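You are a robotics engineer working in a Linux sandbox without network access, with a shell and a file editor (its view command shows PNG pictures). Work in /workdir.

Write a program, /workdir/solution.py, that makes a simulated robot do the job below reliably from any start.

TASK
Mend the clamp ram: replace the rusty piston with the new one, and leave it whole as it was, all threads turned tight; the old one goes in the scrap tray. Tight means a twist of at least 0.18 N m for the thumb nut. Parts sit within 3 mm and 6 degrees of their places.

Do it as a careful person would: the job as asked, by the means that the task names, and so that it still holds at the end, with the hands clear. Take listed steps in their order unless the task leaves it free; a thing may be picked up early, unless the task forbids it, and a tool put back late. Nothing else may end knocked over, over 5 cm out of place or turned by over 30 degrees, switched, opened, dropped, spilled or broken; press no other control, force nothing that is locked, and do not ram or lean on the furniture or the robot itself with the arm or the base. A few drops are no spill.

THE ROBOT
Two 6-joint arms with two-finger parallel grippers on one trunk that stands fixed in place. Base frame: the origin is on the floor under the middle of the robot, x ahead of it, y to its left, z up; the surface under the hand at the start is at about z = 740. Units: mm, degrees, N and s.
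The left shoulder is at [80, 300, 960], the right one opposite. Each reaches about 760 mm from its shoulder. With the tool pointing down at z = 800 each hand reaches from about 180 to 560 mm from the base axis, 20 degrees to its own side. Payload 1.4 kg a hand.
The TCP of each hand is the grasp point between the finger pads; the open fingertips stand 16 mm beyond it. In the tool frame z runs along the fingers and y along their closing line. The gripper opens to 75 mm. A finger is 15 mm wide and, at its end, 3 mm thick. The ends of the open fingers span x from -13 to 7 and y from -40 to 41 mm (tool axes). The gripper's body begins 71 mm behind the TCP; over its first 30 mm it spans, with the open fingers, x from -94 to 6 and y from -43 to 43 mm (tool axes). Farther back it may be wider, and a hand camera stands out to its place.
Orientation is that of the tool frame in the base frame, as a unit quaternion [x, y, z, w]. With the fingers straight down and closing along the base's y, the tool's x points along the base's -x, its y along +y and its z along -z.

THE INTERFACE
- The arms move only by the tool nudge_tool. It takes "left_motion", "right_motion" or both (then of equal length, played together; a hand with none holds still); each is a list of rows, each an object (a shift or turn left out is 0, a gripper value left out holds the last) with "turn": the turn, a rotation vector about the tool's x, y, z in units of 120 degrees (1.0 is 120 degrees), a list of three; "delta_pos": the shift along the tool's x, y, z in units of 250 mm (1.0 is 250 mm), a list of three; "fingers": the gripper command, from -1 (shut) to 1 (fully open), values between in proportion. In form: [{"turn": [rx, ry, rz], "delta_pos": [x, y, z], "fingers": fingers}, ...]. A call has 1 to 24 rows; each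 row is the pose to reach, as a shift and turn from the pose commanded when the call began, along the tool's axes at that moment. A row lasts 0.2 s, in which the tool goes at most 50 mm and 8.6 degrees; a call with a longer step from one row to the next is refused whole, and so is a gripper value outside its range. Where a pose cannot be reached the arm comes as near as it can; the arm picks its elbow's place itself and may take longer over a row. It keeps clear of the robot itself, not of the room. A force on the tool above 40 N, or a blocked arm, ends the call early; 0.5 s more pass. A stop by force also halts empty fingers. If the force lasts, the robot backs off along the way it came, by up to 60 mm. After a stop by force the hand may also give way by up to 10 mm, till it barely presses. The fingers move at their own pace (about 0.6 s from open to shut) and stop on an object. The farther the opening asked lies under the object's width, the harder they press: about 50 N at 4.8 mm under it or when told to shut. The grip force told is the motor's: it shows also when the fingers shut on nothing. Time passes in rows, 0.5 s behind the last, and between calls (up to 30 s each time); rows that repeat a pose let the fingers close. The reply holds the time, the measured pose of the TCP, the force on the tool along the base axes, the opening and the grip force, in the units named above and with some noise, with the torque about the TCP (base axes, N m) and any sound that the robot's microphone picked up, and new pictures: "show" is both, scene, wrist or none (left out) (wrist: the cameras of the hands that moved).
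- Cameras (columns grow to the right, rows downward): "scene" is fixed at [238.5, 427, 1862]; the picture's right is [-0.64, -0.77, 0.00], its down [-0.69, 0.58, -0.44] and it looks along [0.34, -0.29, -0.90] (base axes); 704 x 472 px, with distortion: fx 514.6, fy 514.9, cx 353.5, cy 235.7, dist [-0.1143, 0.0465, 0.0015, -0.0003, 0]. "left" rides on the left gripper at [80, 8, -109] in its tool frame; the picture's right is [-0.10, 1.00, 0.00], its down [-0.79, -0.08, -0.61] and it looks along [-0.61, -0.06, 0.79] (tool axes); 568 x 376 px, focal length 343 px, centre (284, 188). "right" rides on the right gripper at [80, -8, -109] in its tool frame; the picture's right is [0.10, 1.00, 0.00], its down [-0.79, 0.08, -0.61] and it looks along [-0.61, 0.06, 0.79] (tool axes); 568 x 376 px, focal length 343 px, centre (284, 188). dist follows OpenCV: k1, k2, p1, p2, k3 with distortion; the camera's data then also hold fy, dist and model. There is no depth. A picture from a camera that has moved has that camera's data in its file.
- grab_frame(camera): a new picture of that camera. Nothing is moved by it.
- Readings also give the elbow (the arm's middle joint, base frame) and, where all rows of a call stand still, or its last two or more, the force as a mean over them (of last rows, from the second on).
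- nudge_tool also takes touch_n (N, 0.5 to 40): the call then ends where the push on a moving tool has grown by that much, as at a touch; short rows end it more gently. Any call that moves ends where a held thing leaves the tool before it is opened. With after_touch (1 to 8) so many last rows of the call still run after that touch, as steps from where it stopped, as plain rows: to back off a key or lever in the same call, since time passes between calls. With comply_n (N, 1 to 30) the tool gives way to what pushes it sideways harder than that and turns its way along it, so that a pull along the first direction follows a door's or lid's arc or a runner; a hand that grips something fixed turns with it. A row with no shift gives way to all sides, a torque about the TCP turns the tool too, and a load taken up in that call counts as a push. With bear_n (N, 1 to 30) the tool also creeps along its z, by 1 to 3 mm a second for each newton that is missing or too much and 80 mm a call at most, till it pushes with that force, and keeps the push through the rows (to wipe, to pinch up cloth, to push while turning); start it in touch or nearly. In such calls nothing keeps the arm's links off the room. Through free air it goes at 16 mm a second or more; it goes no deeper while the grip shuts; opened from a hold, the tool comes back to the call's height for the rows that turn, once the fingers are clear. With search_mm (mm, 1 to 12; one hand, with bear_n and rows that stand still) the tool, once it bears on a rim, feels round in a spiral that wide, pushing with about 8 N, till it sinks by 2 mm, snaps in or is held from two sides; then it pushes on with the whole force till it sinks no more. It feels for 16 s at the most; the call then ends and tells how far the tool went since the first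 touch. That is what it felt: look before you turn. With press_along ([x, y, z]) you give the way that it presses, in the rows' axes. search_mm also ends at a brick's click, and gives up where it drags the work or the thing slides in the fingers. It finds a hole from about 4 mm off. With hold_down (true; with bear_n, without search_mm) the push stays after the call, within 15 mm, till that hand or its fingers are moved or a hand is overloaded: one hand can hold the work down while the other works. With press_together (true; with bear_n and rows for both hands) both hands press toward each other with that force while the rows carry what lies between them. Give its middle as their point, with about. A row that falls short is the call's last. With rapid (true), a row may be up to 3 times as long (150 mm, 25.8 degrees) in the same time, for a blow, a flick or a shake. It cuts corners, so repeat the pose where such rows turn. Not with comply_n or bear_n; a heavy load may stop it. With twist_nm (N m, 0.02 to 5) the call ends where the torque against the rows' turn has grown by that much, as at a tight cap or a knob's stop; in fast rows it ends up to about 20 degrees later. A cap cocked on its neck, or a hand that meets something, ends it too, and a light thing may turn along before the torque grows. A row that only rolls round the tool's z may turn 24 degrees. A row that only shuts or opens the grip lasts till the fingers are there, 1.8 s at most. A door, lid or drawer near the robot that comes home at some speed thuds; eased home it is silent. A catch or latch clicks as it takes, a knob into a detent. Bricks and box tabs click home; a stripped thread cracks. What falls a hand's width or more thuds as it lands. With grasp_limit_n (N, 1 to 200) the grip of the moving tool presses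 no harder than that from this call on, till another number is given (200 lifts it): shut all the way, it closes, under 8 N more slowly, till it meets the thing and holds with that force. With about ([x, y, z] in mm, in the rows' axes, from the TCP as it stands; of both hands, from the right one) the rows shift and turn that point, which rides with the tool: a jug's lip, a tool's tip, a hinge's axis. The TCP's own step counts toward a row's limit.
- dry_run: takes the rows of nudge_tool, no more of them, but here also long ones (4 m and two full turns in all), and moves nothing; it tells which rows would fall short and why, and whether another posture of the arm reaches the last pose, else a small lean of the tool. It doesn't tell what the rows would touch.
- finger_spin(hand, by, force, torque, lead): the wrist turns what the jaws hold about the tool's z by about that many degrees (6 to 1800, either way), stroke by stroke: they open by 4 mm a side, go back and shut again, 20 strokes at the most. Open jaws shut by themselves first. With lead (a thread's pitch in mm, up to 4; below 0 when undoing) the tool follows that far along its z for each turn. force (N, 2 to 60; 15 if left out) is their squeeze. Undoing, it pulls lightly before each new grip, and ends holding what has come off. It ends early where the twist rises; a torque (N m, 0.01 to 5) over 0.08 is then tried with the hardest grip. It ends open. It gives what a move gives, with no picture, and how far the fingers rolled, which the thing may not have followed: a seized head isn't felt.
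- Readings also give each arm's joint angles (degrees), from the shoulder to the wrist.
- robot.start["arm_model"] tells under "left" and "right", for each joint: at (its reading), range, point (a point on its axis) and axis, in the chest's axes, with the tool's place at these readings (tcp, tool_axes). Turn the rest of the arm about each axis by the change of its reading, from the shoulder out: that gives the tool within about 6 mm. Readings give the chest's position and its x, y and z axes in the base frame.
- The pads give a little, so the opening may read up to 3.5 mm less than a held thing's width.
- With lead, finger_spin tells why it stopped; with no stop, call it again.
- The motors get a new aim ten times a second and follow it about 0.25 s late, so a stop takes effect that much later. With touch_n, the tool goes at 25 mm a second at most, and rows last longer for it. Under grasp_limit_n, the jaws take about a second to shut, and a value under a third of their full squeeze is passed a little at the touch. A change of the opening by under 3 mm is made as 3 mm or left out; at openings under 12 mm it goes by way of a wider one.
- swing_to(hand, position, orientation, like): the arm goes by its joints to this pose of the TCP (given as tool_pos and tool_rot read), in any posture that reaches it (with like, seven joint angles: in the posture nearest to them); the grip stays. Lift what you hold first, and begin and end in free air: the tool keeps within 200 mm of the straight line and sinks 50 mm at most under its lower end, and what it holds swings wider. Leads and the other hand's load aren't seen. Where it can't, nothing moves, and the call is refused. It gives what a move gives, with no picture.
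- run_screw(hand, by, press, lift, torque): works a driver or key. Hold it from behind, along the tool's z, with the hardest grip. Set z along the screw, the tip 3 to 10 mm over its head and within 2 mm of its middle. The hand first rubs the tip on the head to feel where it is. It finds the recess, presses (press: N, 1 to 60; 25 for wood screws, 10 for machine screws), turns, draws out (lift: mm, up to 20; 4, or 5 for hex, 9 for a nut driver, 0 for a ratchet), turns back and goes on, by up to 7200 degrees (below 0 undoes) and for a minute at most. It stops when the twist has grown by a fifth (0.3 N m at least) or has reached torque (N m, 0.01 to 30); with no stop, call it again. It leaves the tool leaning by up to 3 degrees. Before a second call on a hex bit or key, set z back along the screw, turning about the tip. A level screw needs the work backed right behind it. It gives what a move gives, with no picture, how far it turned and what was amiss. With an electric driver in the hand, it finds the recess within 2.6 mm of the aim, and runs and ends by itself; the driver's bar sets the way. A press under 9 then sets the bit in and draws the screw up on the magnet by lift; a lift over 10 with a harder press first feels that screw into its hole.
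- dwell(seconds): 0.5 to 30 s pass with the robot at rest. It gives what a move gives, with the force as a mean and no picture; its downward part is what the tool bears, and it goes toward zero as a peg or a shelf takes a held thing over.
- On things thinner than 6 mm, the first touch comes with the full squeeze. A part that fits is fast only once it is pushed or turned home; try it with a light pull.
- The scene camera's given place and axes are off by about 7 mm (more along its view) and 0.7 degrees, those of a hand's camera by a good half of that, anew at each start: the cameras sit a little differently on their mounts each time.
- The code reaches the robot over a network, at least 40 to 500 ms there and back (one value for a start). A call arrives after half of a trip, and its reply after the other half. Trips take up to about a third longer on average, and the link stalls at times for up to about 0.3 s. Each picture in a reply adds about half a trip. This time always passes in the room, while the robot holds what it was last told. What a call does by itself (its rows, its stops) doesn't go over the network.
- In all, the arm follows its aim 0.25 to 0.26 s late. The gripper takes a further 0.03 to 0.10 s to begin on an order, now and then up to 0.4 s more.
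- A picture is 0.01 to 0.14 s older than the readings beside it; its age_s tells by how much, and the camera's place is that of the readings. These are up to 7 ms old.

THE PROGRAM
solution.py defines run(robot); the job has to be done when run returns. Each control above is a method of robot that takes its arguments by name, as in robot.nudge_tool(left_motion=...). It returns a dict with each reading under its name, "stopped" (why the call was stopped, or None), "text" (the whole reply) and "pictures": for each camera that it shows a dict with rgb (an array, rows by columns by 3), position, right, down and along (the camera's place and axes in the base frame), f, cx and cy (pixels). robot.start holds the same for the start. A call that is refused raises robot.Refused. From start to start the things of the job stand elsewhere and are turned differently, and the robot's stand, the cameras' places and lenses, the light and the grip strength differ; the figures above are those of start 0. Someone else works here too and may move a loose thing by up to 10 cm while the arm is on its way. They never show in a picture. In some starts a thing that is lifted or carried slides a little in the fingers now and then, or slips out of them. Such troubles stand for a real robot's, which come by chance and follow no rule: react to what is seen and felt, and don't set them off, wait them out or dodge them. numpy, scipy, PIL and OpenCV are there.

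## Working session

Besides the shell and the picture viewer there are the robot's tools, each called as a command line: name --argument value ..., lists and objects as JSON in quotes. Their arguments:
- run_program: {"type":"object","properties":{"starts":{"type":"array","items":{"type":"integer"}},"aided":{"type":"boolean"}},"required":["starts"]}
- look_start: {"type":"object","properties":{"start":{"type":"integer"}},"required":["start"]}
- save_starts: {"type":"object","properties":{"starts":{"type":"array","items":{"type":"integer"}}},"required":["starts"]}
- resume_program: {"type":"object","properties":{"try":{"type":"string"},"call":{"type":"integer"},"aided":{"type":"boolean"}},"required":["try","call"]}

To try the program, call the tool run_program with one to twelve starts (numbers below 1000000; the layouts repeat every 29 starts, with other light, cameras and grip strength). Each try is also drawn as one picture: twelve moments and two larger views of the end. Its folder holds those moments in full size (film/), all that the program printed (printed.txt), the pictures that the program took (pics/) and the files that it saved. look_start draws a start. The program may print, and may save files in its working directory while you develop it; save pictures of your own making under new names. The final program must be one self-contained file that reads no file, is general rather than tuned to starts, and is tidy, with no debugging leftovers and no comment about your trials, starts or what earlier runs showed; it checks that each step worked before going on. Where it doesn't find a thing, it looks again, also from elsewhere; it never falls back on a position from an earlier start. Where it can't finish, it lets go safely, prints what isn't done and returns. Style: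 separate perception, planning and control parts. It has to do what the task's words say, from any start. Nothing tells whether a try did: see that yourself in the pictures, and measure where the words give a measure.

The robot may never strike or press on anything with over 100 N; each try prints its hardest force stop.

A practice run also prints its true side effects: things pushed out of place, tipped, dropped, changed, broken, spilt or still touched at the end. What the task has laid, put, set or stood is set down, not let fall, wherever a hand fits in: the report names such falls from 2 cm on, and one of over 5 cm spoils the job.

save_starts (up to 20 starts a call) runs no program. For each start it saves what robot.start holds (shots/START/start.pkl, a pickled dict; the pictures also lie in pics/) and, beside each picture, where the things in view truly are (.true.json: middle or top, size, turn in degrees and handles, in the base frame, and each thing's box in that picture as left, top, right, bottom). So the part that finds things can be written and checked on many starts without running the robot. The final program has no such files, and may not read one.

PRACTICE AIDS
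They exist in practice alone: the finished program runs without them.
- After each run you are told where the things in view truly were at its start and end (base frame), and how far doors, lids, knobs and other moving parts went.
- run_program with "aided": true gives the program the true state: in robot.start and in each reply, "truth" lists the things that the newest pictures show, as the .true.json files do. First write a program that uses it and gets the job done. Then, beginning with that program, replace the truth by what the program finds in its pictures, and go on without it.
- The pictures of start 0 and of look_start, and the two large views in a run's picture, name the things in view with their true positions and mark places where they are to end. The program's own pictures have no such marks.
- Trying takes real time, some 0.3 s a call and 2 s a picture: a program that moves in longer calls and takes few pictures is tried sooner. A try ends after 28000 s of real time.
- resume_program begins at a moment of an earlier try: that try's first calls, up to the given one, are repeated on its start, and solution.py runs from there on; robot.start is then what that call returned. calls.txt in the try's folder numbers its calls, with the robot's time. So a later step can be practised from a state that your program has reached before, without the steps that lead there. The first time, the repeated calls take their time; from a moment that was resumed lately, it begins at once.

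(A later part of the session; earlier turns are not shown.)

```bash
cd /workdir/dev; ls; cat mk.sh; wc -l a_geom.py b_model.py c_see.py d_plan.py e_arm.py f_job.py dbg.py; cat f_job.py
```

```text
a_geom.py
b_model.py
ba.py
ba1.py
ba2.py
ba3.py
base.py
c_see.py
crop.py
d_plan.py
dbg.py
ds.py
e1.py
e2.py
e3.py
e_arm.py
ed.py
f_job.py
fing.pkl
fing.py
geo1.py
k1.pkl
k1.py
k2.py
k3.py
k4.py
kin.py
lg.py
mk.sh
mk_m.sh
mock.py
mont.py
old_c_see.py
old_e_arm.py
old_f_job.py
ov.py
reach.py
s1.py
s2.py
s3.py
s4.py
s5.py
s6.py
s7.py
s8.py
s9.py
sight.pkl
t1.py
t10.py
t11.py
t12.py
t13.py
t2.py
t3.py
t4.py
t5.py
t6.py
t7.py
t8.py
t9.py
trk.py
v22
v24
v26
v27
v31
x0.py
x1.py
x2.py
x3.py
x4.py
x5.py
x6.py
x7.py
x8.py
x8a.py
x8d.py
x8e.py
cat a_geom.py b_model.py c_see.py d_plan.py e_arm.py f_job.py dbg.py "$@" > ../solution.py
  171 a_geom.py
  120 b_model.py
  458 c_see.py
  350 d_plan.py
  210 e_arm.py
  621 f_job.py
   51 dbg.py
 1981 total
class Rig:
    """Both arms with their cameras: getting about, and keeping the scene up to date."""

    def __init__(self, robot):
        self.robot, self.scene = robot, Scene()
        self.arms = {hand: Arm(robot, hand) for hand in ("left", "right")}
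        self.in_the_way = set(self.arms)
        for arm in self.arms.values():
            picture = Picture(robot.start["pictures"][arm.hand])
            mount, fit = find_mount(picture, arm.mount, arm.opening)
            arm.mount = mount if fit.share > 0.4 else arm.mount

    @property
    def models(self):
        return {hand: arm.model for hand, arm in self.arms.items()}

    def holder(self, part):
        return next((arm for arm in self.arms.values() if arm.part is part), None)

    def jolt(self):
        for model in self.models.values():
            model.jolt()

    # ---- getting about ----

    def travel(self, arm, goal, opening=None):
        points = hand_points(round(max(arm.opening, opening or 0)))
        if arm.part:
            points = np.vstack([points, apply(arm.hold, arm.part.outline)])
        bodies = self.scene.bodies(but=arm.part) if arm.model.sightings else []
        path = None if goal is None else route(arm.model, arm.want, goal, points, bodies)
        if path is None:
            raise Setback(f"the {arm.hand} hand has no safe way")
        arm.play(arm.spaced(path, 25 if arm.part else 35), opening)

    def make_room(self, hand=None):
        """Send the arms to their sides, all but the one of this hand."""
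        for other in sorted(self.in_the_way - {hand}, key=lambda name: self.arms[name].part is not None):
            arm, side = self.arms[other], 1 if other == "left" else -1
            place = (310, 370 * side, 1070 if arm.part else 1010)
            self.travel(arm, arm.model.base @ pose(hand_axes(15 * side, 10), place))
            self.in_the_way.discard(other)

    def use(self, hand):
        """Make room for one arm to work, and return it."""
        self.make_room(hand)
        self.in_the_way.add(hand)
        return self.arms[hand]

    def watchers(self, arm):
        """Bring the other hand's camera, if there is room, to where it sees the top of the ram from the side."""
        other = self.arms["left" if arm.hand == "right" else "right"]
        points = np.vstack([apply(arm.tool, hand_points(75)) + height * UP for height in (-80, -40, 0)])
        tool = sideline(other.model, 130 * UP, 1 if other.hand == "left" else -1, points)
        if tool is None:
            return []
        self.in_the_way.add(other.hand)
        self.travel(other, tool)
        return [other]

    def hover(self, arm, tool, opening=None):
        """Go to a pose over the ram and calibrate the arm there, or nearby where the ram is hidden from there."""
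        self.travel(arm, tool, opening)
        picture = self.look(arm)
        if picture.sighted > 150:
            return
        ram, carried = self.scene.ram(), [arm.part.body] if arm.part else []
        shift = max(side_steps(arm.model, tool), default=15 * UP,
                    key=lambda shift: min(prospect(picture, shift, ram, carried), 350) - length(shift))
        self.travel(arm, shifted(tool, shift))
        if not self.look(arm).sighted and not picture.sighted and not arm.part:
            self.check_ram(arm)
        self.travel(arm, tool)

    # ---- looking ----

    def look(self, arm):
        """Take a picture; calibrate by the ram where it shows, and measure what the hands hold."""
        picture, rough = arm.picture(), arm.model.sightings < 2
        holders = [holder for holder in self.arms.values() if holder.part]
        for holder in holders:
            holder.part.pose = holder.load
        fit = fit_camera(picture, self.scene.ram(), self.scene.loose(), arm.mount, rough)
        seen = picture.camera @ inverse(arm.mount)
        surprise = not rough and length(difference(seen, arm.tool)[:3]) > 14
        if fit and (fit.found > 150 or not surprise):
            dbg('   sight', arm.hand, difference(seen, arm.tool))  # DBG
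            arm.model.jolt(15 * surprise)
            arm.model.add(picture.q, seen, fit.covariance)
            picture.sighted = fit.found
        picture.camera = arm.tool @ arm.mount
        for holder in holders:
            self.measure_hold(holder, picture, holder is arm)
        return picture

    def measure_hold(self, arm, picture, own):
        """Correct how a part sits in a hand, by that hand's `own` picture or by one from the side."""
        tool, part, others, found = arm.tool, arm.part, self.scene.bodies(but=arm.part), None
        if own:
            found, fit = fit_held(picture, part, tool, arm.hold, arm.doubt, others)
            found, arm.doubt = (found, fit.covariance) if fit.share > 0.45 else (None, arm.doubt)
        elif picture.sighted and part.guided > 30:
            found = fit_watched(picture, part, arm.load, others + finger_bodies(tool, arm.opening))
            arm.doubt = arm.doubt + np.diag(np.square([1.5, 1.5, 1.5, 0, 0, 0.5]))
        dbg('   hold change', own, None if found is None else difference(found, arm.load))  # DBG
        if found is not None:
            arm.hold = inverse(tool) @ found
        part.pose = arm.load
        dbg_true(self, part)  # DBG

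    def view(self, arm, target, distance, swing=0):
        self.travel(arm, viewpoint(arm.model, target, distance, swing, self.scene.bodies(but=arm.part)))
        return self.look(arm)

    def ram_views(self):
        """Pictures of the ram from one side after another."""
        for hand, swing in (("left", 0), ("right", 0), ("left", 50)):
            picture = self.view(self.use(hand), 110 * UP, 320, swing)
            if picture.sighted:
                yield picture

    def overview(self, bodies):
        """Where the scene camera shows these bodies, in the base frame."""
        self.make_room()
        picture = Picture(self.robot.grab_frame(camera="scene")["pictures"]["scene"])
        picture.camera = picture.told_pose
        return [T for _, T in candidates(picture, bodies, (150, -600, 660, 600, BOARD_LEVEL), range(-90, 90, 10), 4)]

    def find_ram(self):
        for place in self.overview(self.scene.ram())[:3]:
            dbg('ram', place[:3, 3], heading_of(place))  # DBG
            for arm in self.arms.values():
                arm.model = Calibration(arm.kinematics, inverse(place))
            try:
                for hand in ("right", "left"):
                    self.calibrate(self.use(hand))
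                return
            except Setback:
                self.make_room()
        raise Setback("the ram was not found")

    def calibrate(self, arm):
        for swing, distance in ((0, 340), (30, 300), (-60, 300), (70, 320), (-30, 400), (0, 420)):
            if arm.model.sightings < 4:
                self.view(arm, 80 * UP, distance, swing)
        if arm.model.sightings < 2:
            raise Setback(f"the {arm.hand} camera does not see the ram")

    def check_ram(self, arm):
        if not any(self.view(arm, 80 * UP, 340, swing).sighted for swing in (0, 35)):
            self.find_ram()
            raise Setback("the ram had moved")

    def find_tray(self):
        tray = self.scene.tray
        for place in self.overview([([TRAY_SHAPE], np.eye(4))])[:1]:
            tray.last_seen = (self.arms["left"].model.nominal @ place)[:3, 3]
        self.locate(tray)

    def survey(self, place, distance, swing=0):
        """A picture of a place on the board, taken by the nearer hand."""
        return self.view(self.use("left" if place[1] > -80 else "right"), np.r_[place[:2], 0], distance, swing)

    def rust_in_tray(self):
        """Look at the tray anew, and tell whether the rusty piston shows in it from two sides."""
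        tray, floor = self.scene.tray, np.mgrid[-45:46:5, -75:76:5, 15:16].reshape(3, -1).T
        for swing in (0, 70):
            self.locate(tray)
            picture = self.survey(tray.pose[:3, 3], 380, swing)
            if not self.spot(picture, tray):
                raise Setback("the scrap tray is not where it was")
            share = colour_share(picture, apply(tray.pose, floor), self.scene.ram(), ("rust",)) or 0
            dbg('   rust share', share)  # DBG
            if share < 0.04:
                return False
        return True

    def spot(self, picture, part):
        """Correct the pose of a loose part if it is seen about where it should be; else it counts as lost."""
        found, fit = fit_nearby(picture, part, part.pose, self.scene.bodies(but=part))
        if not fit.good:
            part.lose()
            return False
        part.pose = found
        dbg_true(self, part)  # DBG
        return True

    def locate(self, part):
        """Look for a part whose place is not known: on the ram, where it was last, then all over the board."""
        if part.pose is not None:
            return
        views = [(place, 400) for place in ((60, 250), (120, 60), (60, 380), (60, -150), (-20, 100), (60, -330))]
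        if part.last_seen is not None:
            views = [(part.last_seen, 360, swing) for swing in (0, 50)] + views
            if part.guided and length((part.last_seen - part.seat[:3, 3])[:2]) < 30:
                for picture in itertools.islice(self.ram_views(), 2):
                    level = self.level_of(picture, part)
                    if level is not None:
                        return part.sit(level)
        for view in views:
            glimpse = search(self.survey(*view), part, self.scene.bodies())
            for swing in (-25, 35) * (glimpse is not None):
                if part.pose is None:
                    part.pose = search(self.survey(glimpse[:3, 3], 340, swing), part, self.scene.bodies())
            if part.pose is not None:
                dbg_true(self, part)  # DBG
                return
        raise Setback(f"the {part.name} was not found")

    def level_of(self, picture, part, expected=0.0):
        level = fit_level(picture, part, expected, self.scene.bodies(but=part))
        dbg('   LEVEL', part.name, level)  # DBG
        dbg_true(self, part)  # DBG
        return level


class Fitter(Rig):
    """Takes parts, puts them down, fits them to the ram and turns its nuts."""

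    # ---- taking and putting ----

    def reach_down(self, arm, goal):
        """Lower the open hand from straight above to `goal`."""
        arm.settle(pose(goal[:3, :3], np.r_[goal[:2, 3], arm.tool[2, 3]]), PINCH, (2.5, 8, 2, 3), 3)
        arm.go(goal, pace=8, free=False)
        if arm.lag[2] > 8:
            raise Setback("the fingers met something")
        arm.accept()

    def pick(self, part, goal=None, rise=0.0):
        """Take a part, if it can be such that it can be put at `goal` from `rise` above; returns the arm."""
        def sighted(picture):
            if not part.seated and not self.spot(picture, part):
                raise Setback(f"the {part.name} is not where it was")
            return pose(nearest_axes(part.pose, axes, part.is_round), part.pose[:3, 3]) @ inverse(hold)

        if self.holder(part):
            return self.withdraw(self.use(self.holder(part).hand))
        if part.upright:
            plan = best_grasp(self.models, self.scene, part, goal, rise) or best_grasp(self.models, self.scene, part)
        else:
            plan = righting_grasp(self.models, self.scene, part)
        if not plan:
            if not part.seated:
                part.lose()
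            raise Setback(f"no hand can get at the {part.name}")
        arm, hold, tool = self.use(plan[0]), *plan[1:]
        axes, above = (tool @ hold)[:3, :3], (part.top - apply(tool, PINCH)[2] + 25) * UP
        dbg('PICK', part.name, arm.hand, heading_of(tool[:, 1:]) - 90, 180 - tilt_of(tool), 'tilt', tilt_of(part.pose))  # DBG
        if part.seated:
            self.hover(arm, shifted(tool, above), room_for(part))
        else:
            tool = sighted(self.view(arm, apply(part.pose, part.height / 3 * UP), 260 + part.height / 2))
            self.travel(arm, shifted(tool, above), room_for(part))
            tool = sighted(self.look(arm))
        self.reach_down(arm, tool)
        tool = sighted(self.look(arm))
        arm.settle(tool, PINCH, (1.5, 2, 1.2, 1.5), 4)
        arm.hold = inverse(arm.tool) @ tool @ hold
        arm.hold[1, 3] = hold[1, 3]
        arm.doubt = np.diag(np.square([2, 0.5, 2, 0.7, 1.5, 1]))
        arm.grip(0, part.squeeze)
        self.jolt()
        arm.check_grip(part)
        guided, was = (part.guided - part.level) * part.seated, (part.pose, part.seated)
        arm.part, part.seated = part, False
        if not self.lift(arm, guided):
            arm.part, (part.pose, part.seated) = None, was
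            raise Setback(f"the {part.name} does not come off")
        self.look(arm)
        return arm

    def fetch(self, part, goal, rise):
        """Take a part, first standing it up if it has fallen; returns the arm and the tool pose to put it at `goal`."""
        for _ in range(6):
            self.locate(part)
            if part.upright:
                arm = self.pick(part, goal, rise)
                stance = best_stance(arm.model, part, arm.hold, goal, rise - 5, self.scene.bodies(but=part))
                if stance:
                    return arm, stance[1]
            self.park(part, goal[:2, 3])
        raise Setback(f"the {part.name} cannot be brought to its place")

    def lift(self, arm, guided):
        """Draw the held part up in stages, off what guides it. Returns whether it came; if not, it is put back."""
        place, sag = arm.load, arm.part.sag
        for height in np.linspace(14, max(guided + 10, 14), int(guided / 25 + 1.9)):
            arm.steer(place, height + sag, 6)
            for radius in (1, 2):
                if arm.lag[2] < -8 - sag:
                    arm.wiggle(radius, radius / 2)
            dbg('   lift lag', arm.lag, 'drift', difference(arm.load, place))  # DBG
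            if arm.lag[2] < -8 - sag:
                arm.steer(place, 0, 6)
                return False
        arm.accept()
        return True

    def withdraw(self, arm):
        """Draw the held part off the ram if it is on it; where it will not come, leave it there. Returns the arm."""
        part = arm.part
        if part.is_over_seat(arm.load) and arm.level < part.guided + 5:
            arm.relax()
            if not self.lift(arm, max(part.guided - arm.level, 0)):
                self.release(arm)
                part.lose()
                raise Setback(f"the {part.name} is stuck")
        return arm

    def lower(self, arm, place, depth):
        """Press the held part toward `depth` under `place`; returns how far above `place` it comes to rest."""
        arm.go(shifted(arm.tool_for(place), -depth * UP), pace=4, free=False)
        dbg('   lower', difference(arm.load, place)[:5], 'lag', arm.lag[:3])  # DBG
        return arm.load[2, 3] - place[2, 3]

    def release(self, arm):
        arm.relax()
        part, arm.part = arm.part, None
        part.pose = pose(turn([0, 0, heading_of(arm.load)]), arm.load[:3, 3])
        arm.grip(room_for(part))
        arm.rise(part.top - apply(arm.tool, PINCH)[2] + 35)

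    def leave(self, arm):
        """Lower the held part till it rests on whatever is under it, and let go."""
        for _ in range(40):
            if arm.lag[2] < 7:
                arm.rise(-8, free=False)
        self.release(arm)

    def is_free(self, arm, place):
        """Hold the part over a place, and tell whether the board there looks bare."""
        self.travel(arm, shifted(place @ inverse(arm.hold), 30 * UP))
        points = place[:3, 3] + drum(min(arm.part.radius + 8, 40), 0, 0, "none").edges(UP, 5)[0]
        share = colour_share(self.look(arm), points, self.scene.ram() + [arm.part.body], VIVID)
        dbg('   ground', share)  # DBG
        return (share or 0) < 0.15

    def set_down(self, arm, place):
        part = arm.part
        arm.settle(shifted(arm.tool_for(place), 18 * UP), arm.hold[:3, 3], (3, 4, 1.2, 3), 4)
        for depth in (10, 18, 26):
            rest = self.lower(arm, place, depth)
            if rest > 9:
                self.scene.bad_spots.append(place[:3, 3])
                raise Setback(f"the {part.name} met something")
            if rest + depth > 6:
                break
        self.release(arm)

    def park(self, part, toward=(0, 0)):
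        """Put a part on a free spot of the board, on its way toward a place."""
        arm = self.pick(part)
        for place in itertools.islice(parking_places(arm.model, self.scene, part, arm.hold, toward), 0, 20, 2):
            dbg('PARK', place[:3, 3], tilt_of(place))  # DBG
            if self.is_free(arm, place):
                self.set_down(arm, place)
                if tilt_of(place) > 5:
                    part.lose()
                else:
                    self.spot(self.look(arm), part)
                return self.locate(part)
        raise Setback(f"there is no room for the {part.name}")

    def scrap(self, part):
        """Stand the rusty piston in the scrap tray."""
        if self.holder(part):
            self.park(part)
        if not self.rust_in_tray() or part.pose is not None:
            arm, tool = self.fetch(part, shifted(self.scene.tray.pose, TRAY_FLOOR * UP), 65)
            place = tool @ arm.hold
            self.travel(arm, shifted(tool, 55 * UP))
            self.look(arm)
            self.set_down(arm, place)
            part.lose()
            if not self.rust_in_tray():
                raise Setback(f"the {part.name} is not seen in the tray")
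        part.pose = shifted(self.scene.tray.pose, TRAY_FLOOR * UP)

    # ---- fitting ----

    def align(self, arm, eyes, place):
        """Hold the part still at a place."""
        for height, slack in ((3, (2, 3, 1, 1)), (0, (0.8, 2, 0.7, 0.6))):
            for eye in eyes:
                self.look(eye)
            arm.settle(arm.tool_for(shifted(place, height * UP)), arm.hold[:3, 3], slack)

    def work_in(self, arm, level, depth, wanted):
        """Press the held part to `depth` under `level`, and wiggle it till it has come under `wanted`."""
        place = arm.tool_for(shifted(arm.part.seat, level * UP)) @ arm.hold
        self.lower(arm, place, depth)
        for radius in (1.3, 2.3, 3.3):
            if arm.level >= wanted:
                arm.steer(place, -depth, 4)
                arm.wiggle(radius, 0 if arm.part.is_round else 0.7 * radius)
                dbg('   wiggle', radius, difference(arm.load, place)[:5])  # DBG
        return arm.level < wanted

    def descend(self, arm, level):
        """Let the held part down what guides it in stages; returns whether it came to about that level."""
        return all(self.work_in(arm, stage, 0, stage + 9) for stage in np.arange(level, arm.level - 15, 22)[::-1])

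    def enter(self, arm, eyes, rim):
        """Work the held part past a rim at that level; returns whether it went.

        Where it catches, it is aimed anew: against the way it drifted in sinking, and then round about.
        """
        drift = np.zeros(3)
        for size, bearing in ((0, 0), (0, 0), (1.7, 180), (1.7, 60), (1.7, 300), (2.6, 120), (2.6, 240), (2.6, 0)):
            place = shifted(arm.part.seat, turn([0, 0, bearing]) @ [size, 0, rim] - drift)
            self.align(arm, eyes, shifted(place, 6 * UP))
            if self.lower(arm, place, 11) < -4.5:
                return True
            drift = 0.7 * difference(arm.load, place)[:3] * [1, 1, 0]
            if self.work_in(arm, rim, 7, rim - 4.5):
                return True
            dbg('MISFIT', arm.part.name, rim)  # DBG
            arm.relax()
        return False

    def insert(self, arm, eyes, rest):
        """Take the held part from over the ram down to the level `rest`; returns whether it is seen to be there."""
        part, studs = arm.part, STUD_TOP - BARREL_TOP
        if not self.enter(arm, eyes, part.guided):
            return False
        if part is self.scene.head and not (self.descend(arm, studs + 9) and self.enter(arm, eyes, studs)):
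            return False
        for depth in (10, 20, 35) * self.descend(arm, rest + 12):
            self.work_in(arm, rest, depth, rest + part.play - 0.5)
            arm.relax()
            for eye in eyes:
                self.look(eye)
            dbg('   INSERTED', difference(arm.load, shifted(part.seat, rest * UP))[:5])  # DBG
            if arm.level < rest + part.play:
                return part.is_over_seat(arm.load)
        return False

    def fit(self, part):
        """Put a part on the ram; a nut is left lying on its thread."""
        rest = THREAD_LENGTH if part in self.scene.nuts else 0
        self.locate(part)
        if part.seated and part.level < rest + part.play:
            return
        arm, tool = self.fetch(part, part.seat, part.guided + 20)
        self.hover(arm, shifted(tool, (part.guided + 20) * UP))
        eyes = [arm] + (self.watchers(arm) if part.guided > 30 else [])
        if not self.insert(arm, eyes, rest):
            self.park(part)
            raise Setback(f"the {part.name} did not go in")
        self.release(arm)
        self.jolt()
        part.sit(rest)
        level = self.level_of(self.look(eyes[-1]), part, rest)
        if level is None or level > rest + part.play:
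            part.lose()
            raise Setback(f"the {part.name} is not seen in its place")

    # ---- turning the nuts ----

    def reach_nut(self, nut, way):
        """Put open fingers round a nut; returns the arm and the tool poses of a stroke (`way` 1 undoes it)."""
        plan = best_strokes(self.models, self.scene, nut)
        if not plan:
            raise Setback(f"no hand can turn the {nut.name}")
        arm, tools = self.use(plan[0]), plan[1][::way]
        middle, level = len(tools) // 2, nut.level
        self.hover(arm, shifted(tools[middle], (level + 30) * UP), nut.width + 14)
        self.reach_down(arm, shifted(tools[middle], level * UP))
        self.look(arm)
        arm.settle(shifted(tools[middle], level * UP), PINCH, (1.5, 2, 1.2, 3), 4)
        arm.sweep(tools[middle::-1], level, nut.width + 11)
        return arm, tools

    def stroke(self, arm, nut, tools, way):
        """Grip the nut, turn it through the tool poses, let go and turn back."""
        rise = way * PITCH * (len(tools) - 1) / 36
        level = np.clip(nut.level + rise / 2, 0, THREAD_LENGTH) - (way < 0)
        arm.sweep(tools, level, 0)
        arm.check_grip(nut)
        arm.idle_twists.append(-way * arm.torque[2])
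        nut.sit(nut.level + rise)
        arm.sweep(tools[::-1], level, nut.width + 11)

    def unscrew(self, nut):
        arm, tools = self.reach_nut(nut, 1)
        nut.sit(min(nut.level, THREAD_LENGTH - 0.8))
        while nut.level < THREAD_LENGTH + 0.4:
            self.stroke(arm, nut, tools, 1)
        nut.sit(THREAD_LENGTH)
        self.jolt()

    def run_down(self, nut):
        """Turn a nut down till it just meets the head; one nut drawn tight alone would tip the head."""
        arm, tools = self.reach_nut(nut, -1)
        for _ in range(22):
            steps = int((nut.level - 0.2) / PITCH * 36)
            if steps < 7:
                return
            self.stroke(arm, nut, tools[:steps + 1], -1)
            if 0.5 < nut.level < 3:
                level = self.level_of(self.look(arm), nut, nut.level)
                if level is not None:
                    nut.sit(level)
        raise Setback(f"the {nut.name} does not go down its thread")

    def tighten(self, nut):
        """Turn a nut in small steps till the wrist feels it tight; returns how far the hand turned."""
        arm, tools = self.reach_nut(nut, -1)
        twists, total = [], 0
        for _ in range(4):
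            arm.grip(0)
            arm.check_grip(nut)
            start, angle = inverse(nut.seat) @ arm.tool, 0
            while angle < 10 * len(tools) - 25 and not is_tight(twists):
                angle += 12 if not twists or max(twists[-3:]) < 0.15 else 6
                arm.go(nut.seat @ pose(turn([0, 0, -angle])) @ start, free=False)
                twists.append(arm.torque[2] - np.median(arm.idle_twists))
            total += angle
            dbg('   twists', total, np.array(twists))  # DBG
            arm.relax()
            self.jolt()
            if is_tight(twists):
                arm.grip(nut.width + 11)
                nut.sit()
                return total
            arm.sweep(tools[angle // 10::-1], -0.5, nut.width + 11)
        raise Setback(f"the {nut.name} does not get tight")


def is_tight(twists):
    """Whether these twists (N m, beyond the wrist's own friction) show a nut that is amply tight."""
    twists = np.array(twists)
    return (twists > 0.5).any() or (twists > 0.38).sum() >= 2 or (twists > 0.29).sum() >= 10


class Job(Fitter):
    """The steps of the repair, each tried again after a setback."""

    upset = False

    def steps(self):
        scene = self.scene
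        steps = [("find the ram", self.find_ram), ("find the scrap tray", self.find_tray),
                 ("find the new piston", functools.partial(self.locate, scene.new))]
        steps += [(f"take off the {part.name}", functools.partial(self.take_off, part))
                  for part in (scene.pad, *scene.nuts, scene.head)]
        steps += [("put the rusty piston in the scrap tray", functools.partial(self.scrap, scene.old))]
        steps += [(f"fit the {part.name}", functools.partial(self.fit, part)) for part in (scene.new, scene.head)]
        steps += [(f"screw on the {nut.name}", functools.partial(self.screw_on, nut)) for nut in scene.nuts]
        return steps + [("tighten the thumb nuts", self.tighten_nuts),
                        ("fit the rubber pad", functools.partial(self.fit, scene.pad)),
                        ("check the ram", self.inspect)]

    def take_off(self, part):
        self.locate(part)
        if part.seated and part in self.scene.nuts:
            self.unscrew(part)
        if self.holder(part) or length(part.pose[:2, 3]) < 100:
            self.park(part)

    def screw_on(self, nut):
        self.fit(nut)
        if nut.level > 1:
            self.run_down(nut)

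    def tighten_nuts(self):
        """Tighten the nuts by turns, till one is found still tight."""
        for count, nut in enumerate(self.scene.nuts[::-1] * 3):
            self.screw_on(nut)
            if self.tighten(nut) < 60 and count >= 2:
                return

    def inspect(self):
        unseen = [self.scene.head, *self.scene.nuts, self.scene.pad]
        for picture in self.ram_views():
            levels = [self.level_of(picture, part) for part in unseen]
            unseen = [part for part, level in zip(unseen, levels) if level is None or level > part.play]
            if not unseen:
                return
        raise Setback(f"the {unseen[0].name} is not seen in its place")

    def recover(self):
        """Take the push off the arms, and let go of what is not carried."""
        for hand in self.in_the_way:
            arm = self.arms[hand]
            arm.restart()
            if not arm.part and arm.squeeze > 5:
                arm.grip(arm.opening + 14)
        self.upset = False

    def attempt(self, step, tries=7):
        """Do a step, and again after each setback; returns whether it got done."""
        for _ in range(tries):
            try:
                if self.upset:
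                    self.recover()
                step()
                return True
            except Setback as setback:
                print("Setback:", setback)
                self.upset = True
        return False

    def put_away(self):
        """Set down what is still held, if need be right under the hand, and take the hands clear."""
        for arm in self.arms.values():
            self.attempt(lambda: arm.part and self.park(arm.part), 2)
            self.attempt(lambda: arm.part and self.leave(arm), 2)
        self.attempt(self.make_room, 3)

    def do(self):
        steps = self.steps()
        while steps and self.attempt(steps[0][1]):
            dbg('DONE', steps[0][0], self.arms['left'].reply['time'], self.arms['right'].reply['time'])  # DBG
            steps.pop(0)
            dbg_checkpoint(str(len(steps)), self)  # DBG
        self.put_away()
        print("Not done: " + "; ".join(name for name, _ in steps) if steps else "The ram is mended.")
```

```bash
cd /workdir/dev; cat c_see.py
```

```text
# ======================================================================================================
# Perception
# ======================================================================================================

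VIVID = ("blue", "red", "brass", "yellow", "rust")
ALIKE = {"blue": ["blue"], "red": ["red", "rust"], "rust": ["red", "rust", "brass"],
         "brass": ["brass", "yellow"], "yellow": ["brass"]}


def likeness(rgb, colour):
    """How well pixels match a named colour, from 0 to 1."""
    r, g, b = rgb[..., 0], rgb[..., 1], rgb[..., 2]
    total = r + g + b + 20
    if colour == "blue":
        return ramp((b - r) / total, 0.06, 0.12)
    if colour == "red":
        return ramp((r - g) / total, 0.2, 0.3)
    if colour == "rust":
        return ramp((r - 1.5 * g + 0.5 * b) / total, 0.025, 0.08)
    if colour == "steel":
        return 1 - likeness(rgb, "rust")
    if colour == "yellow":
        return ramp((g - b) / total, 0.14, 0.2)
    glare = ramp(np.minimum(r, g), 215, 240)
    return np.maximum(ramp((g - b) / total, 0.08, 0.15) * ramp((r - b) / total, 0.1, 0.2), glare)


class Picture:
    """One camera picture. `hidden` marks the pixels that the hand itself covers."""

    def __init__(self, data):
        self.rgb = data["rgb"]
        self.image = cv2.GaussianBlur(self.rgb.astype(np.float32), (0, 0), 0.7)
        self.focal, self.middle = data["f"], np.array([data["cx"], data["cy"]]) - 0.5
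        axes = Rotation.from_matrix(np.c_[data["right"], data["down"], data["along"]]).as_matrix()
        self.told_pose = pose(axes, data["position"])
        self.lens, self.hidden = data.get("dist"), np.zeros(self.rgb.shape[:2], np.uint8)
        self.camera, self.q, self.sighted = None, None, 0

    def pixels(self, points):
        flat = points[..., :2] / np.maximum(points[..., 2:], 1)
        if self.lens is not None:
            square = np.minimum((flat ** 2).sum(-1, keepdims=True), 1.5)
            flat = flat * (1 + self.lens[0] * square + self.lens[1] * square ** 2)
        return self.focal * flat + self.middle

    def rays(self, pixels):
        return np.c_[(pixels - self.middle) / self.focal, np.ones(len(pixels))]

    def sample(self, pixels, image=None):
        return cv2.remap(self.image if image is None else image, pixels[..., 0].astype(np.float32),
                         pixels[..., 1].astype(np.float32), cv2.INTER_LINEAR, borderMode=cv2.BORDER_REPLICATE)

    def shows(self, pixels, border=4):
        height, width = self.hidden.shape
        inside = ((pixels > border) & (pixels < [width - 1 - border, height - 1 - border])).all(1)
        inside[inside] = self.hidden[pixels[inside, 1].astype(int), pixels[inside, 0].astype(int)] == 0
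        return inside

    def hide_hand(self, mount, opening):
        view = inverse(mount)
        for side in (1, -1):
            outline = np.vstack([[[6, 26, -75]], FINGER, [[-80, 2, -70], [6, 2, -75]]]) + [0, opening / 2, 0]
            cv2.fillPoly(self.hidden, [np.int32(np.round(self.pixels(apply(view, outline * [1, side, 1]))))], 1)
        body = [[8, -90, -57], [8, 90, -57], [8, 90, -90], [8, -90, -90]]
        cv2.fillPoly(self.hidden, [np.int32(self.pixels(apply(view, body)))], 1)
        self.hidden = cv2.dilate(self.hidden, cv2.getStructuringElement(cv2.MORPH_ELLIPSE, (9, 9)))


def cast(bodies, rays):
    """Depth and face (three numbers a solid, -1 for none) that rays meet. Bodies: (solids, pose in the camera)."""
    depth, face, number = np.full(len(rays), np.inf), np.full(len(rays), -1), 0
    for solids, T in bodies:
        origin, local = inverse(T)[:3, 3], rays @ T[:3, :3]
        for solid in solids:
            d, f = solid.entry(origin, local)
            nearer = d < depth
            depth[nearer], face[nearer] = d[nearer], 3 * number + f[nearer]
            number += 1
    return depth, face


def colours_of(bodies, faces):
    return np.array([solid.colour for solids, _ in bodies for solid in solids] + ["none"])[faces // 3]


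def normals(picture, points, tangents):
    along = picture.pixels(points + 0.1 * tangents) - picture.pixels(points)
    size = np.linalg.norm(along, axis=1) + 1e-9
    return np.c_[-along[:, 1], along[:, 0]] / size[:, None], size > 0.02 * picture.focal / points[:, 2]


def visible_edges(picture, targets, others, gap):
    """The targets' edge points in view: place, normal in the picture, and the colours on either side."""
    points, tangents, owners, number = [], [], [], 0
    for solids, T in targets:
        for solid in solids:
            if not solid.blind:
                p, t = solid.edges(inverse(T)[:3, 3], gap)
                points.append(apply(T, p))
                tangents.append(t @ T[:3, :3].T)
                owners.append(np.full(len(p), number))
            number += 1
    points, tangents, owners = np.vstack(points), np.vstack(tangents), np.concatenate(owners)
    keep = points[:, 2] > 30
    keep[keep] = picture.shows(picture.pixels(points[keep]))
    points, owners = points[keep], owners[keep]
    normal, usable = normals(picture, points, tangents[keep])
    probes = np.vstack([picture.pixels(points) + step * normal for step in (0, -0.4, 0.4, -2.2, 2.2)])
    depth, face = (a.reshape(5, -1) for a in cast(targets + others, picture.rays(probes)))
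    keep = (usable & (depth[0] > points[:, 2] - 0.7) & (face[1] != face[2]) & (face[1] == face[3])
            & (face[2] == face[4]) & ((face[1] // 3 == owners) | (face[2] // 3 == owners)))
    return points[keep], normal[keep], colours_of(targets + others, face[1:3, keep])


def seek_edges(picture, pixels, normal, colours, reach):
    """Offset along each normal to the likeliest edge within `reach` pixels, and how much it is trusted."""
    steps = np.arange(-reach - 2.5, reach + 2.6, 0.5)
    line = pixels[:, None] + steps[None, :, None] * normal[:, None]
    aside = np.c_[normal[:, 1], -normal[:, 0]][:, None]
    profile = (picture.sample(line - aside) + picture.sample(line) + picture.sample(line + aside)) / 3
    slope = np.linalg.norm(profile[:, 2:] - profile[:, :-2], axis=2)
    before, after, steps = profile[:, 1:-9], profile[:, 9:-1], steps[5:-5]
    left, peak, right = slope[:, 3:-5], slope[:, 4:-4], slope[:, 5:-3]
    darker = np.diff(np.isin(colours, ("finger", "hole")).astype(int), axis=0).T
    trust = np.where(darker, ramp(darker * (before.sum(2) - after.sum(2)), 10, 40), 1.0)
    for colour in VIVID:
        first, second = (colours == colour)[..., None] & (darker == 0)
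        if first.any() or second.any():
            a, b = likeness(before, colour), likeness(after, colour)
            trust *= np.where(first, a, 1 - 0.8 * a * second) * np.where(second, b, 1 - 0.8 * b * first)
    merit = np.minimum(peak, 25) ** 0.7 * trust * np.exp(-0.5 * (steps / reach) ** 2)
    merit *= (peak >= left) & (peak > right) & (peak > 4)
    best = np.arange(len(pixels)), merit.argmax(1)
    offset = steps[best[1]] + 0.25 * (left - right)[best] / np.minimum((left - 2 * peak + right)[best], -1e-6)
    weight = (merit[best] > 0) * trust[best] * ramp(peak[best], 3, 14)
    return np.where(weight > 0, offset, 0), weight


class Fit:
    """Result of an edge fit: the correction (in the camera's frame), and how much of the outline supports it.

    An edge between faces of one colour may be too faint to see, so its absence counts little against the `share`.
    """

    def __init__(self, correction, found, share, covariance):
        self.correction, self.found, self.share, self.covariance = correction, found, share, covariance
        self.merit, self.good = found * self.share ** 2, self.share > (0.5 if found < 150 else 0.42) and found > 15


def fit_edges(picture, edges_at, frame, sigma, reaches, start=None):
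    """Move edges onto the picture's. `edges_at(correction)` lists them; `sigma` is the leeway along `frame`'s axes."""
    x = np.zeros(6) if start is None else np.array(start, float)
    prior = np.linalg.inv(sigma if np.ndim(sigma) == 2 else np.diag(np.square(sigma)))
    found, share, information = 0, 0.0, prior
    for reach in reaches:
        now = frame @ twist_pose(x)
        points, normal, colours = edges_at(now @ inverse(frame))
        if len(points) < 8:
            found, share = 0, 0.0
            break
        offset, weight = seek_edges(picture, picture.pixels(points), normal, colours, reach)
        depth = points[:, 2:]
        gradient = np.c_[normal, -(normal * points[:, :2] / depth).sum(1)] * picture.focal / depth
        J = np.c_[gradient @ frame[:3, :3], np.radians(np.cross(points - now[:3, 3], gradient)) @ frame[:3, :3]]
        step = np.zeros(6)
        for scale in (0.6, 0.5, 0.35, 0.25, 0.25, 0.25):
            miss = offset - J @ step
            w = weight / (1 + (miss / max(scale * reach, 0.7)) ** 2) ** 2 * min(1.0, (3 / reach) ** 2)
            information = J.T @ (J * w[:, None]) + prior
            step = np.linalg.solve(information, J.T @ (w * offset) - prior @ x)
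        x = np.r_[x[:3] + step[:3], turn_vector(turn(step[3:]) @ turn(x[3:]))]
        met = (np.abs(offset - J @ step) < np.maximum(0.9, 0.5 * picture.focal / depth[:, 0])) & (weight > 0.2)
        faint = (colours[0] == colours[1]) & (weight <= 0.2)
        found, share = int(met.sum()), met.sum() / (len(points) - 0.7 * faint.sum())
    return Fit(frame @ twist_pose(x) @ inverse(frame), found, share, np.linalg.inv(information))


def fit_bodies(picture, targets, others, frame, sigma, reaches=(8, 5, 3, 2, 2), start=None, gap=2.5):
    """Fit the targets as one rigid group; the others only hide them."""
    def edges_at(correction):
        return visible_edges(picture, [(solids, correction @ T) for solids, T in targets], others, gap)
    return fit_edges(picture, edges_at, frame, sigma, reaches, start)


def colour_shift(picture, targets, others, reach):
    """The shift in the picture (pixels) at which the targets' colours match it best."""
    cell = 4
    height, width = np.array(picture.hidden.shape) // cell
    u, v = np.meshgrid(np.arange(width) * cell + 1.5, np.arange(height) * cell + 1.5)
    _, face = cast(targets + others, picture.rays(np.c_[u.ravel(), v.ravel()]))
    face[face // 3 >= sum(len(solids) for solids, _ in targets)] = -1
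    colours = colours_of(targets, face).reshape(u.shape)
    small = cv2.resize(picture.image, (width, height), interpolation=cv2.INTER_AREA)
    shown = 1 - cv2.resize(picture.hidden, (width, height), interpolation=cv2.INTER_NEAREST)
    pad = reach // cell
    merit = -1e-3 * np.hypot(*np.mgrid[-pad:pad + 1, -pad:pad + 1])
    for colour, worth in (("blue", 1), ("red", 3), ("brass", 1), ("yellow", 1)):
        if (colours == colour).sum() > 3:
            seen = np.pad((likeness(small, colour) - 0.4) * shown, pad).astype(np.float32)
            merit += worth * cv2.matchTemplate(seen, (colours == colour).astype(np.float32), cv2.TM_CCORR)
    row, column = np.unravel_index(merit.argmax(), merit.shape)
    return np.array([column - pad, row - pad]) * float(cell)


def candidates(picture, bodies, region, yaws=(0,), cell=3.0):
    """Where upright bodies may stand, by the colours of their tops: (score, pose), the best first.

    `region` gives the corners (low x, low y, high x, high y) and the level of the ground to be searched.
    """
    x, y = np.meshgrid(np.arange(region[0], region[2], cell), np.arange(region[1], region[3], cell))
    view, scores, count = inverse(picture.camera), np.zeros((len(yaws),) + x.shape, np.float32), 0
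    for solid, T in ((solid, T) for solids, T in bodies for solid in solids):
        if solid.colour not in VIVID or solid.blind:
            continue
        top = solid.centre[2] + solid.half[2]
        pixels = picture.pixels(apply(view, np.dstack([x, y, np.full(x.shape, region[4] + T[2, 3] + top)])))
        seen = picture.sample(pixels, likeness(picture.image, solid.colour).astype(np.float32))
        seen *= picture.shows(pixels.reshape(-1, 2), 0).reshape(x.shape)
        steps = int((length(solid.half[:2]) + length(apply(T, solid.centre)[:2]) + 35) / cell)
        u, v = np.meshgrid(*[np.arange(-steps, steps + 1) * cell] * 2)
        for score, yaw in zip(scores, yaws):
            points = apply(inverse(pose(turn([0, 0, yaw])) @ T), np.c_[u.ravel(), v.ravel(), 0 * u.ravel()])
            points[:, 2] = top
            distance = solid.distance(points).reshape(u.shape)
            inside, around = distance < 0.1, (distance > 15) & (distance < 35)
            score += cv2.filter2D(seen, -1, inside / inside.sum() - around / around.sum())
        count += 1
    best = scores.max(0) / count
    peaks = np.argwhere((best == cv2.dilate(best, np.ones((15, 15)))) & (best > 0.08))
    found = [(best[i, j], pose(turn([0, 0, yaws[scores[:, i, j].argmax()]]), (x[i, j], y[i, j], region[4])))
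             for i, j in peaks]
    return sorted(found, key=lambda candidate: -candidate[0])[:5]


def colour_share(picture, points, bodies, colours):
    """The share of these ground points, as far as they are in view, that show one of the colours; else None."""
    points = apply(inverse(picture.camera), points)
    pixels = picture.pixels(points)
    shown = picture.shows(pixels) & (cast(in_view(picture, bodies), picture.rays(pixels))[0] > points[:, 2])
    if shown.sum() < len(points) / 5:
        return None
    rgb = picture.sample(pixels[shown][None])[0]
    return float((np.max([likeness(rgb, colour) for colour in colours], axis=0) > 0.6).mean())


def find_mount(picture, mount, opening):
    """Where the camera really sits on the hand, from the outline of the fingers. Returns it with the fit."""
    t = np.array([0.15, 0.38, 0.62, 0.85])[:, None]
    line = np.vstack([a + (b - a) * t for a, b in zip(FINGER, FINGER[1:])]) + [0, opening / 2, 0]
    along = np.repeat(np.diff(FINGER, axis=0), len(t), axis=0)
    points = np.vstack([line, line * [1, -1, 1]])
    tangents = np.vstack([along, -along * [1, -1, 1]])
    tangents /= np.linalg.norm(tangents, axis=1)[:, None]
    view = inverse(mount)

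    shape = np.zeros(picture.hidden.shape, np.float32)
    for half in np.split(picture.pixels(apply(view, points)), 2):
        cv2.fillPoly(shape, [np.int32(half)], 1)
    shape -= cv2.GaussianBlur(shape, (0, 0), 5)
    shape[int(picture.middle[1]) + 80:] = 0
    darkness = np.pad(-np.log(picture.image.mean(2) + 10), 36, mode="edge")
    merit = cv2.matchTemplate(darkness, shape - shape.mean(), cv2.TM_CCORR)
    row, column = np.unravel_index(merit.argmax(), merit.shape)
    start = np.r_[column - 36, row - 36, 0, 0, 0, 0] * view[2, 3] / picture.focal

    def edges_at(correction):
        T = correction @ view
        p = apply(T, points)
        keep = picture.shows(picture.pixels(p)) & (picture.pixels(p)[:, 1] < picture.middle[1] + 110)
        return p[keep], normals(picture, p, tangents @ T[:3, :3].T)[0][keep], np.full((2, keep.sum()), "finger")
    fit = fit_edges(picture, edges_at, np.eye(4), [12, 12, 12, 0.9, 0.9, 0.9], (12, 8, 6, 4, 3, 2, 2), start)
    return inverse(fit.correction @ view), fit


def in_view(picture, bodies):
    view = inverse(picture.camera)
    return [(solids, view @ T) for solids, T in bodies]


def finger_bodies(tool, opening):
    """The fingers of a hand as solids, to hide what lies behind them from another camera."""
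    return [([block(half_x, 4 + half_x / 4, top - 20, top, "dark", (7 - half_x, side * (opening / 2 + 3 + half_x / 4)))
              for side in (1, -1) for half_x, top in ((13, 17), (22, -3), (31, -23), (40, -43))], tool)]


def prospect(picture, shift, ram, carried):
    """How many points of the ram's outline the camera would see after a shift, past what its hand carries."""
    targets = in_view(picture, [(solids, shifted(T, -shift)) for solids, T in ram])
    return len(visible_edges(picture, targets, in_view(picture, carried), 2.5)[0])


def fit_camera(picture, ram, others, mount, roughly):
    """Correct the picture's camera pose by the ram's outline. Returns the fit, or None where it is not seen."""
    def attempts():
        if not roughly:
            yield [4, 4, 4, 1, 1, 1], (8, 5, 3, 2, 2), np.zeros(3)
        shift = colour_shift(picture, targets, others, 100 if roughly else 40) * depth / picture.focal
        yield [20, 20, 20, 4, 4, 4] if roughly else [8, 8, 8, 2, 2, 2], (14, 10, 7, 5, 3, 2, 2), np.r_[shift, 0]
        for shift in ((4, 0, 0), (-4, 0, 0), (0, 4, 0), (0, -4, 0)):
            yield [4, 4, 4, 1, 1, 1], (12, 8, 5, 3, 2, 2), np.array(shift)

    view, targets, others = inverse(picture.camera), in_view(picture, ram), in_view(picture, others)
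    frame, points = pose(view[:3, :3], inverse(mount)[:3, 3]), visible_edges(picture, targets, others, 2.5)[0]
    if len(points) < 90:
        return None
    depth, best = np.median(points[:, 2]), None
    for sigma, reaches, shift in attempts():
        fit = fit_bodies(picture, targets, others, frame, sigma, reaches, np.r_[frame[:3, :3].T @ shift, 0, 0, 0])
        best = fit if best is None or fit.merit > best.merit else best
        if best.share > 0.6:
            break
    dbg_fit('ram', picture, best, targets)  # DBG
    if best.share < 0.43 or best.found < 55:
        return None
    picture.camera = picture.camera @ inverse(best.correction)
    return best


def fit_part(picture, part, guess, others, frame, sigma, reaches=(8, 5, 3, 2, 2)):
    """A part's pose near a guess, and the fit. `sigma` is its leeway along the axes of `frame`."""
    target = in_view(picture, [(part.solids, guess)])
    fit = fit_bodies(picture, target, in_view(picture, others), inverse(picture.camera) @ frame, sigma, reaches,
                     gap=1.5 if part.radius < 30 else 2.5)
    dbg_fit(part.name, picture, fit, target)  # DBG
    return picture.camera @ fit.correction @ target[0][1], fit


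def fit_nearby(picture, part, guess, others, tries=5):
    """The pose of a part that rests on level ground as guessed and near the guess, and the fit."""
    def fit_from(start):
        frame = pose(p=apply(start, part.mark.centre))
        found, fit = fit_part(picture, part, start, others, frame, [10, 10, 2, 0.7, 0.7, 10], (12, 8, 5, 3, 2, 2))
        fits.append((moved(start, difference(found, start) * [1, 1, 1, 0, 0, 1]), fit))
        return max(fits, key=lambda pair: pair[1].merit)

    fits = []
    for shift in ((0, 0), (0, -9), (0, 9), (8, 0), (-8, 0))[:tries]:
        best = fit_from(shifted(guess, picture.camera[:3, :2] @ shift * [1, 1, 0]))
        if best[1].share > 0.75:
            return best
    if tries > 1 and 20 < tilt_of(guess) < 160:
        pivot = pose(p=apply(best[0], part.mark.centre))
        for start in [pivot @ pose(turn([0, 0, yaw])) @ inverse(pivot) @ best[0] for yaw in (-9, -4, 4, 9)]:
            best = fit_from(start)
    return best


def colour_match(picture, part, T, others):
    """How well the picture has the part's colours where the part, so placed, would show them; 0 if it is hidden."""
    bodies = in_view(picture, [(part.solids, T)] + others)
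    outline = picture.pixels(apply(bodies[0][1], part.outline))
    pixels = np.dstack(np.meshgrid(*np.linspace(outline.min(0), outline.max(0), 60).T)).reshape(-1, 2)
    face = cast(bodies, picture.rays(pixels))[1]
    colours = np.where(picture.shows(pixels) & (face < 3 * len(part.solids)), colours_of(bodies, face), "none")
    rgb = picture.sample(pixels[None])[0]
    matches = {colour: likeness(rgb[colours == colour], colour).mean()
               for colour in (part.mark.colour, "steel") if (colours == colour).sum() > 30}
    return min(matches.values()) if part.mark.colour in matches else 0.0


def greyed(picture, bodies, colours):
    """A copy of the picture in which the bodies have lost these colours."""
    height, width = picture.hidden.shape
    u, v = np.meshgrid(np.arange(1.5, width, 4), np.arange(1.5, height, 4))
    face = cast(in_view(picture, bodies), picture.rays(np.c_[u.ravel(), v.ravel()]))[1]
    mask = cv2.dilate(np.uint8(np.isin(colours_of(bodies, face), colours).reshape(u.shape)), np.ones((5, 5)))
    result = copy.copy(picture)
    result.image = np.where(cv2.resize(mask, (width, height))[..., None], np.float32(100), picture.image)
    return result


def fit_propped(picture, part, guess, others):
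    """The pose of a part that lies about as guessed but is propped up by something, and the fit."""
    centre, fits = apply(guess, part.mark.centre), []
    nearer = (picture.camera[:3, 3] - centre) / (picture.camera[2, 3] - centre[2])
    for tilt, axis in itertools.product((10, 22), guess[:3, :2].T.tolist() + (-guess[:3, :2].T).tolist()):
        frame = pose(p=centre + nearer * part.radius * np.radians(tilt) / 2)
        start = frame @ pose(turn(tilt * np.array(axis))) @ shifted(guess, -centre)
        fits.append(fit_part(picture, part, start, others, frame, [9, 9, 5, 9, 9, 9], (14, 10, 7, 5, 3, 2, 2)))
    return max(fits, key=lambda pair: pair[1].merit)


def postures_at(picture, part, spot, others):
    """Fits of a part whose widest piece shows at `spot`, on whatever is there and in each way it can lie."""
    eye, fits = picture.camera[:3, 3], []
    ray = apply(spot, part.mark.centre) - eye
    depth, face = cast(in_view(picture, others), (ray @ picture.camera[:3, :3])[None])
    levels = [max(eye[2] + depth[0] * ray[2], 0)] if face[0] >= 0 and face[0] % 3 == 2 else []
    outside = (np.abs(spot[:2, 3] - BOARD.centre[:2]) - BOARD.half[:2]).max()
    for tilt, level in itertools.product(part.tilts, [0] * int(outside < 20) + [TABLE] * int(outside > -10) + levels):
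        rough = []
        for yaw in range(0, 360, 24) if tilt % 180 else (heading_of(spot),):
            guess = shifted(part.resting(tilt, yaw), level * UP)
            guess[:2, 3] += (eye + ray * (apply(guess, part.mark.centre) - eye)[2] / ray[2])[:2]
            if gap_to(apply(guess, part.outline), others) > -6 or not tilt:
                rough.append(fit_nearby(picture, part, guess, others, 1))
        for guess, _ in sorted(rough, key=lambda pair: -pair[1].merit)[:2]:
            fits.append(fit_nearby(picture, part, guess, others))
        if any(fit.share > (0.75 if part.height > 100 else 0.9) and fit.found > part.least_seen for _, fit in fits):
            break
    return fits


def search(picture, part, others):
    """Look all over the board, and on what stands on it, for a part lying in any way: its pose, or None."""
    rest, options = greyed(picture, others, ALIKE[part.mark.colour]), []
    yaws = (0,) if part.is_round else range(0, 180, 15)
    for score, spot in candidates(rest, [([part.mark], np.eye(4))], (-160, -520, 280, 520, 0), yaws)[:3]:
        dbg('cand', score, spot[:3, 3])  # DBG
        fits = postures_at(picture, part, spot, others)
        guess, best = max(fits, key=lambda pair: pair[1].merit)
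        if best.share < 0.68 and part.grips:
            propped = fit_propped(picture, part, guess, others)
            if propped[1].share > 0.65 and propped[1].merit > 1.5 * best.merit:
                fits.append(propped)
        for found, fit in fits:
            match = colour_match(rest, part, found, others)
            dbg('   option', tilt_of(found), found[:3, 3], heading_of(found), fit.share, fit.found, match)  # DBG
            if fit.good and fit.found > part.least_seen and match > 0.35:
                options.append((fit.merit * match * (1.15 if tilt_of(found) < 1 else 1), fit.share, found))
        if any(share > 0.65 for _, share, _ in options):
            break
    return max(options, key=lambda option: option[0])[2] if options else None


def fit_level(picture, part, expected, others):
    """How far above its seat a part on the ram is, likeliest as `expected`; None where it is not there."""
    guesses = [shifted(part.seat, level * UP) for level in (expected, *np.arange(0, part.guided + 3, 4))]
    fits = [fit_part(picture, part, guess, others, guess, [1, 1, 3, 1, 1, 1], (5, 3, 2, 2)) for guess in guesses]
    found, fit = max(fits, key=lambda pair: pair[1].merit * (1.15 if pair is fits[0] else 1))
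    return max(found[2, 3] - part.seat[2, 3], 0) if fit.good else None


SLIDES = [(shift, swing) for shift in (0, 8) for swing in (-48, -32, -16, 0, 16, 32, 48)]


def fit_held(picture, part, tool, hold, doubt, others):
    """A held part's pose as its own hand's camera shows it, and the fit. It may have slid or swung in the fingers."""
    frame = tool @ pose(p=PINCH)
    best = fit_part(picture, part, tool @ hold, others, frame, doubt + np.diag([0.5, 0.3, 0.5, 0.2, 0.4, 0.2]) ** 2)
    for slides, enough in ((((0, 0), (6, 0), (0, 8), (0, -8)), 0.62), (SLIDES, 0.5)):
        for shift, swing in slides if best[1].share < enough else ():
            guess = frame @ twist_pose([0, 0, shift, 0, swing, 0]) @ inverse(frame) @ tool @ hold
            other = fit_part(picture, part, guess, others, frame, [4, 0.7, 4, 1, 6, 1], (12, 8, 5, 3, 2, 2))
            best = other if other[1].merit > 1.6 * best[1].merit + 3 else best
    return best


def fit_watched(picture, part, guess, others):
    """A held part's pose as a camera shows it from the side, or None. Its distance is left as guessed."""
    frame = pose(picture.camera[:3, :3], guess[:3, 3])
    fits = [fit_part(picture, part, shifted(guess, height * UP), others, frame, [2.5, 3, 0.3, 0.2, 0.2, 0.8])
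            for height in (0, -4, 4)]
    found, fit = max(fits, key=lambda pair: pair[1].merit)
    return found if fit.share > 0.55 and fit.found > 50 else None
```

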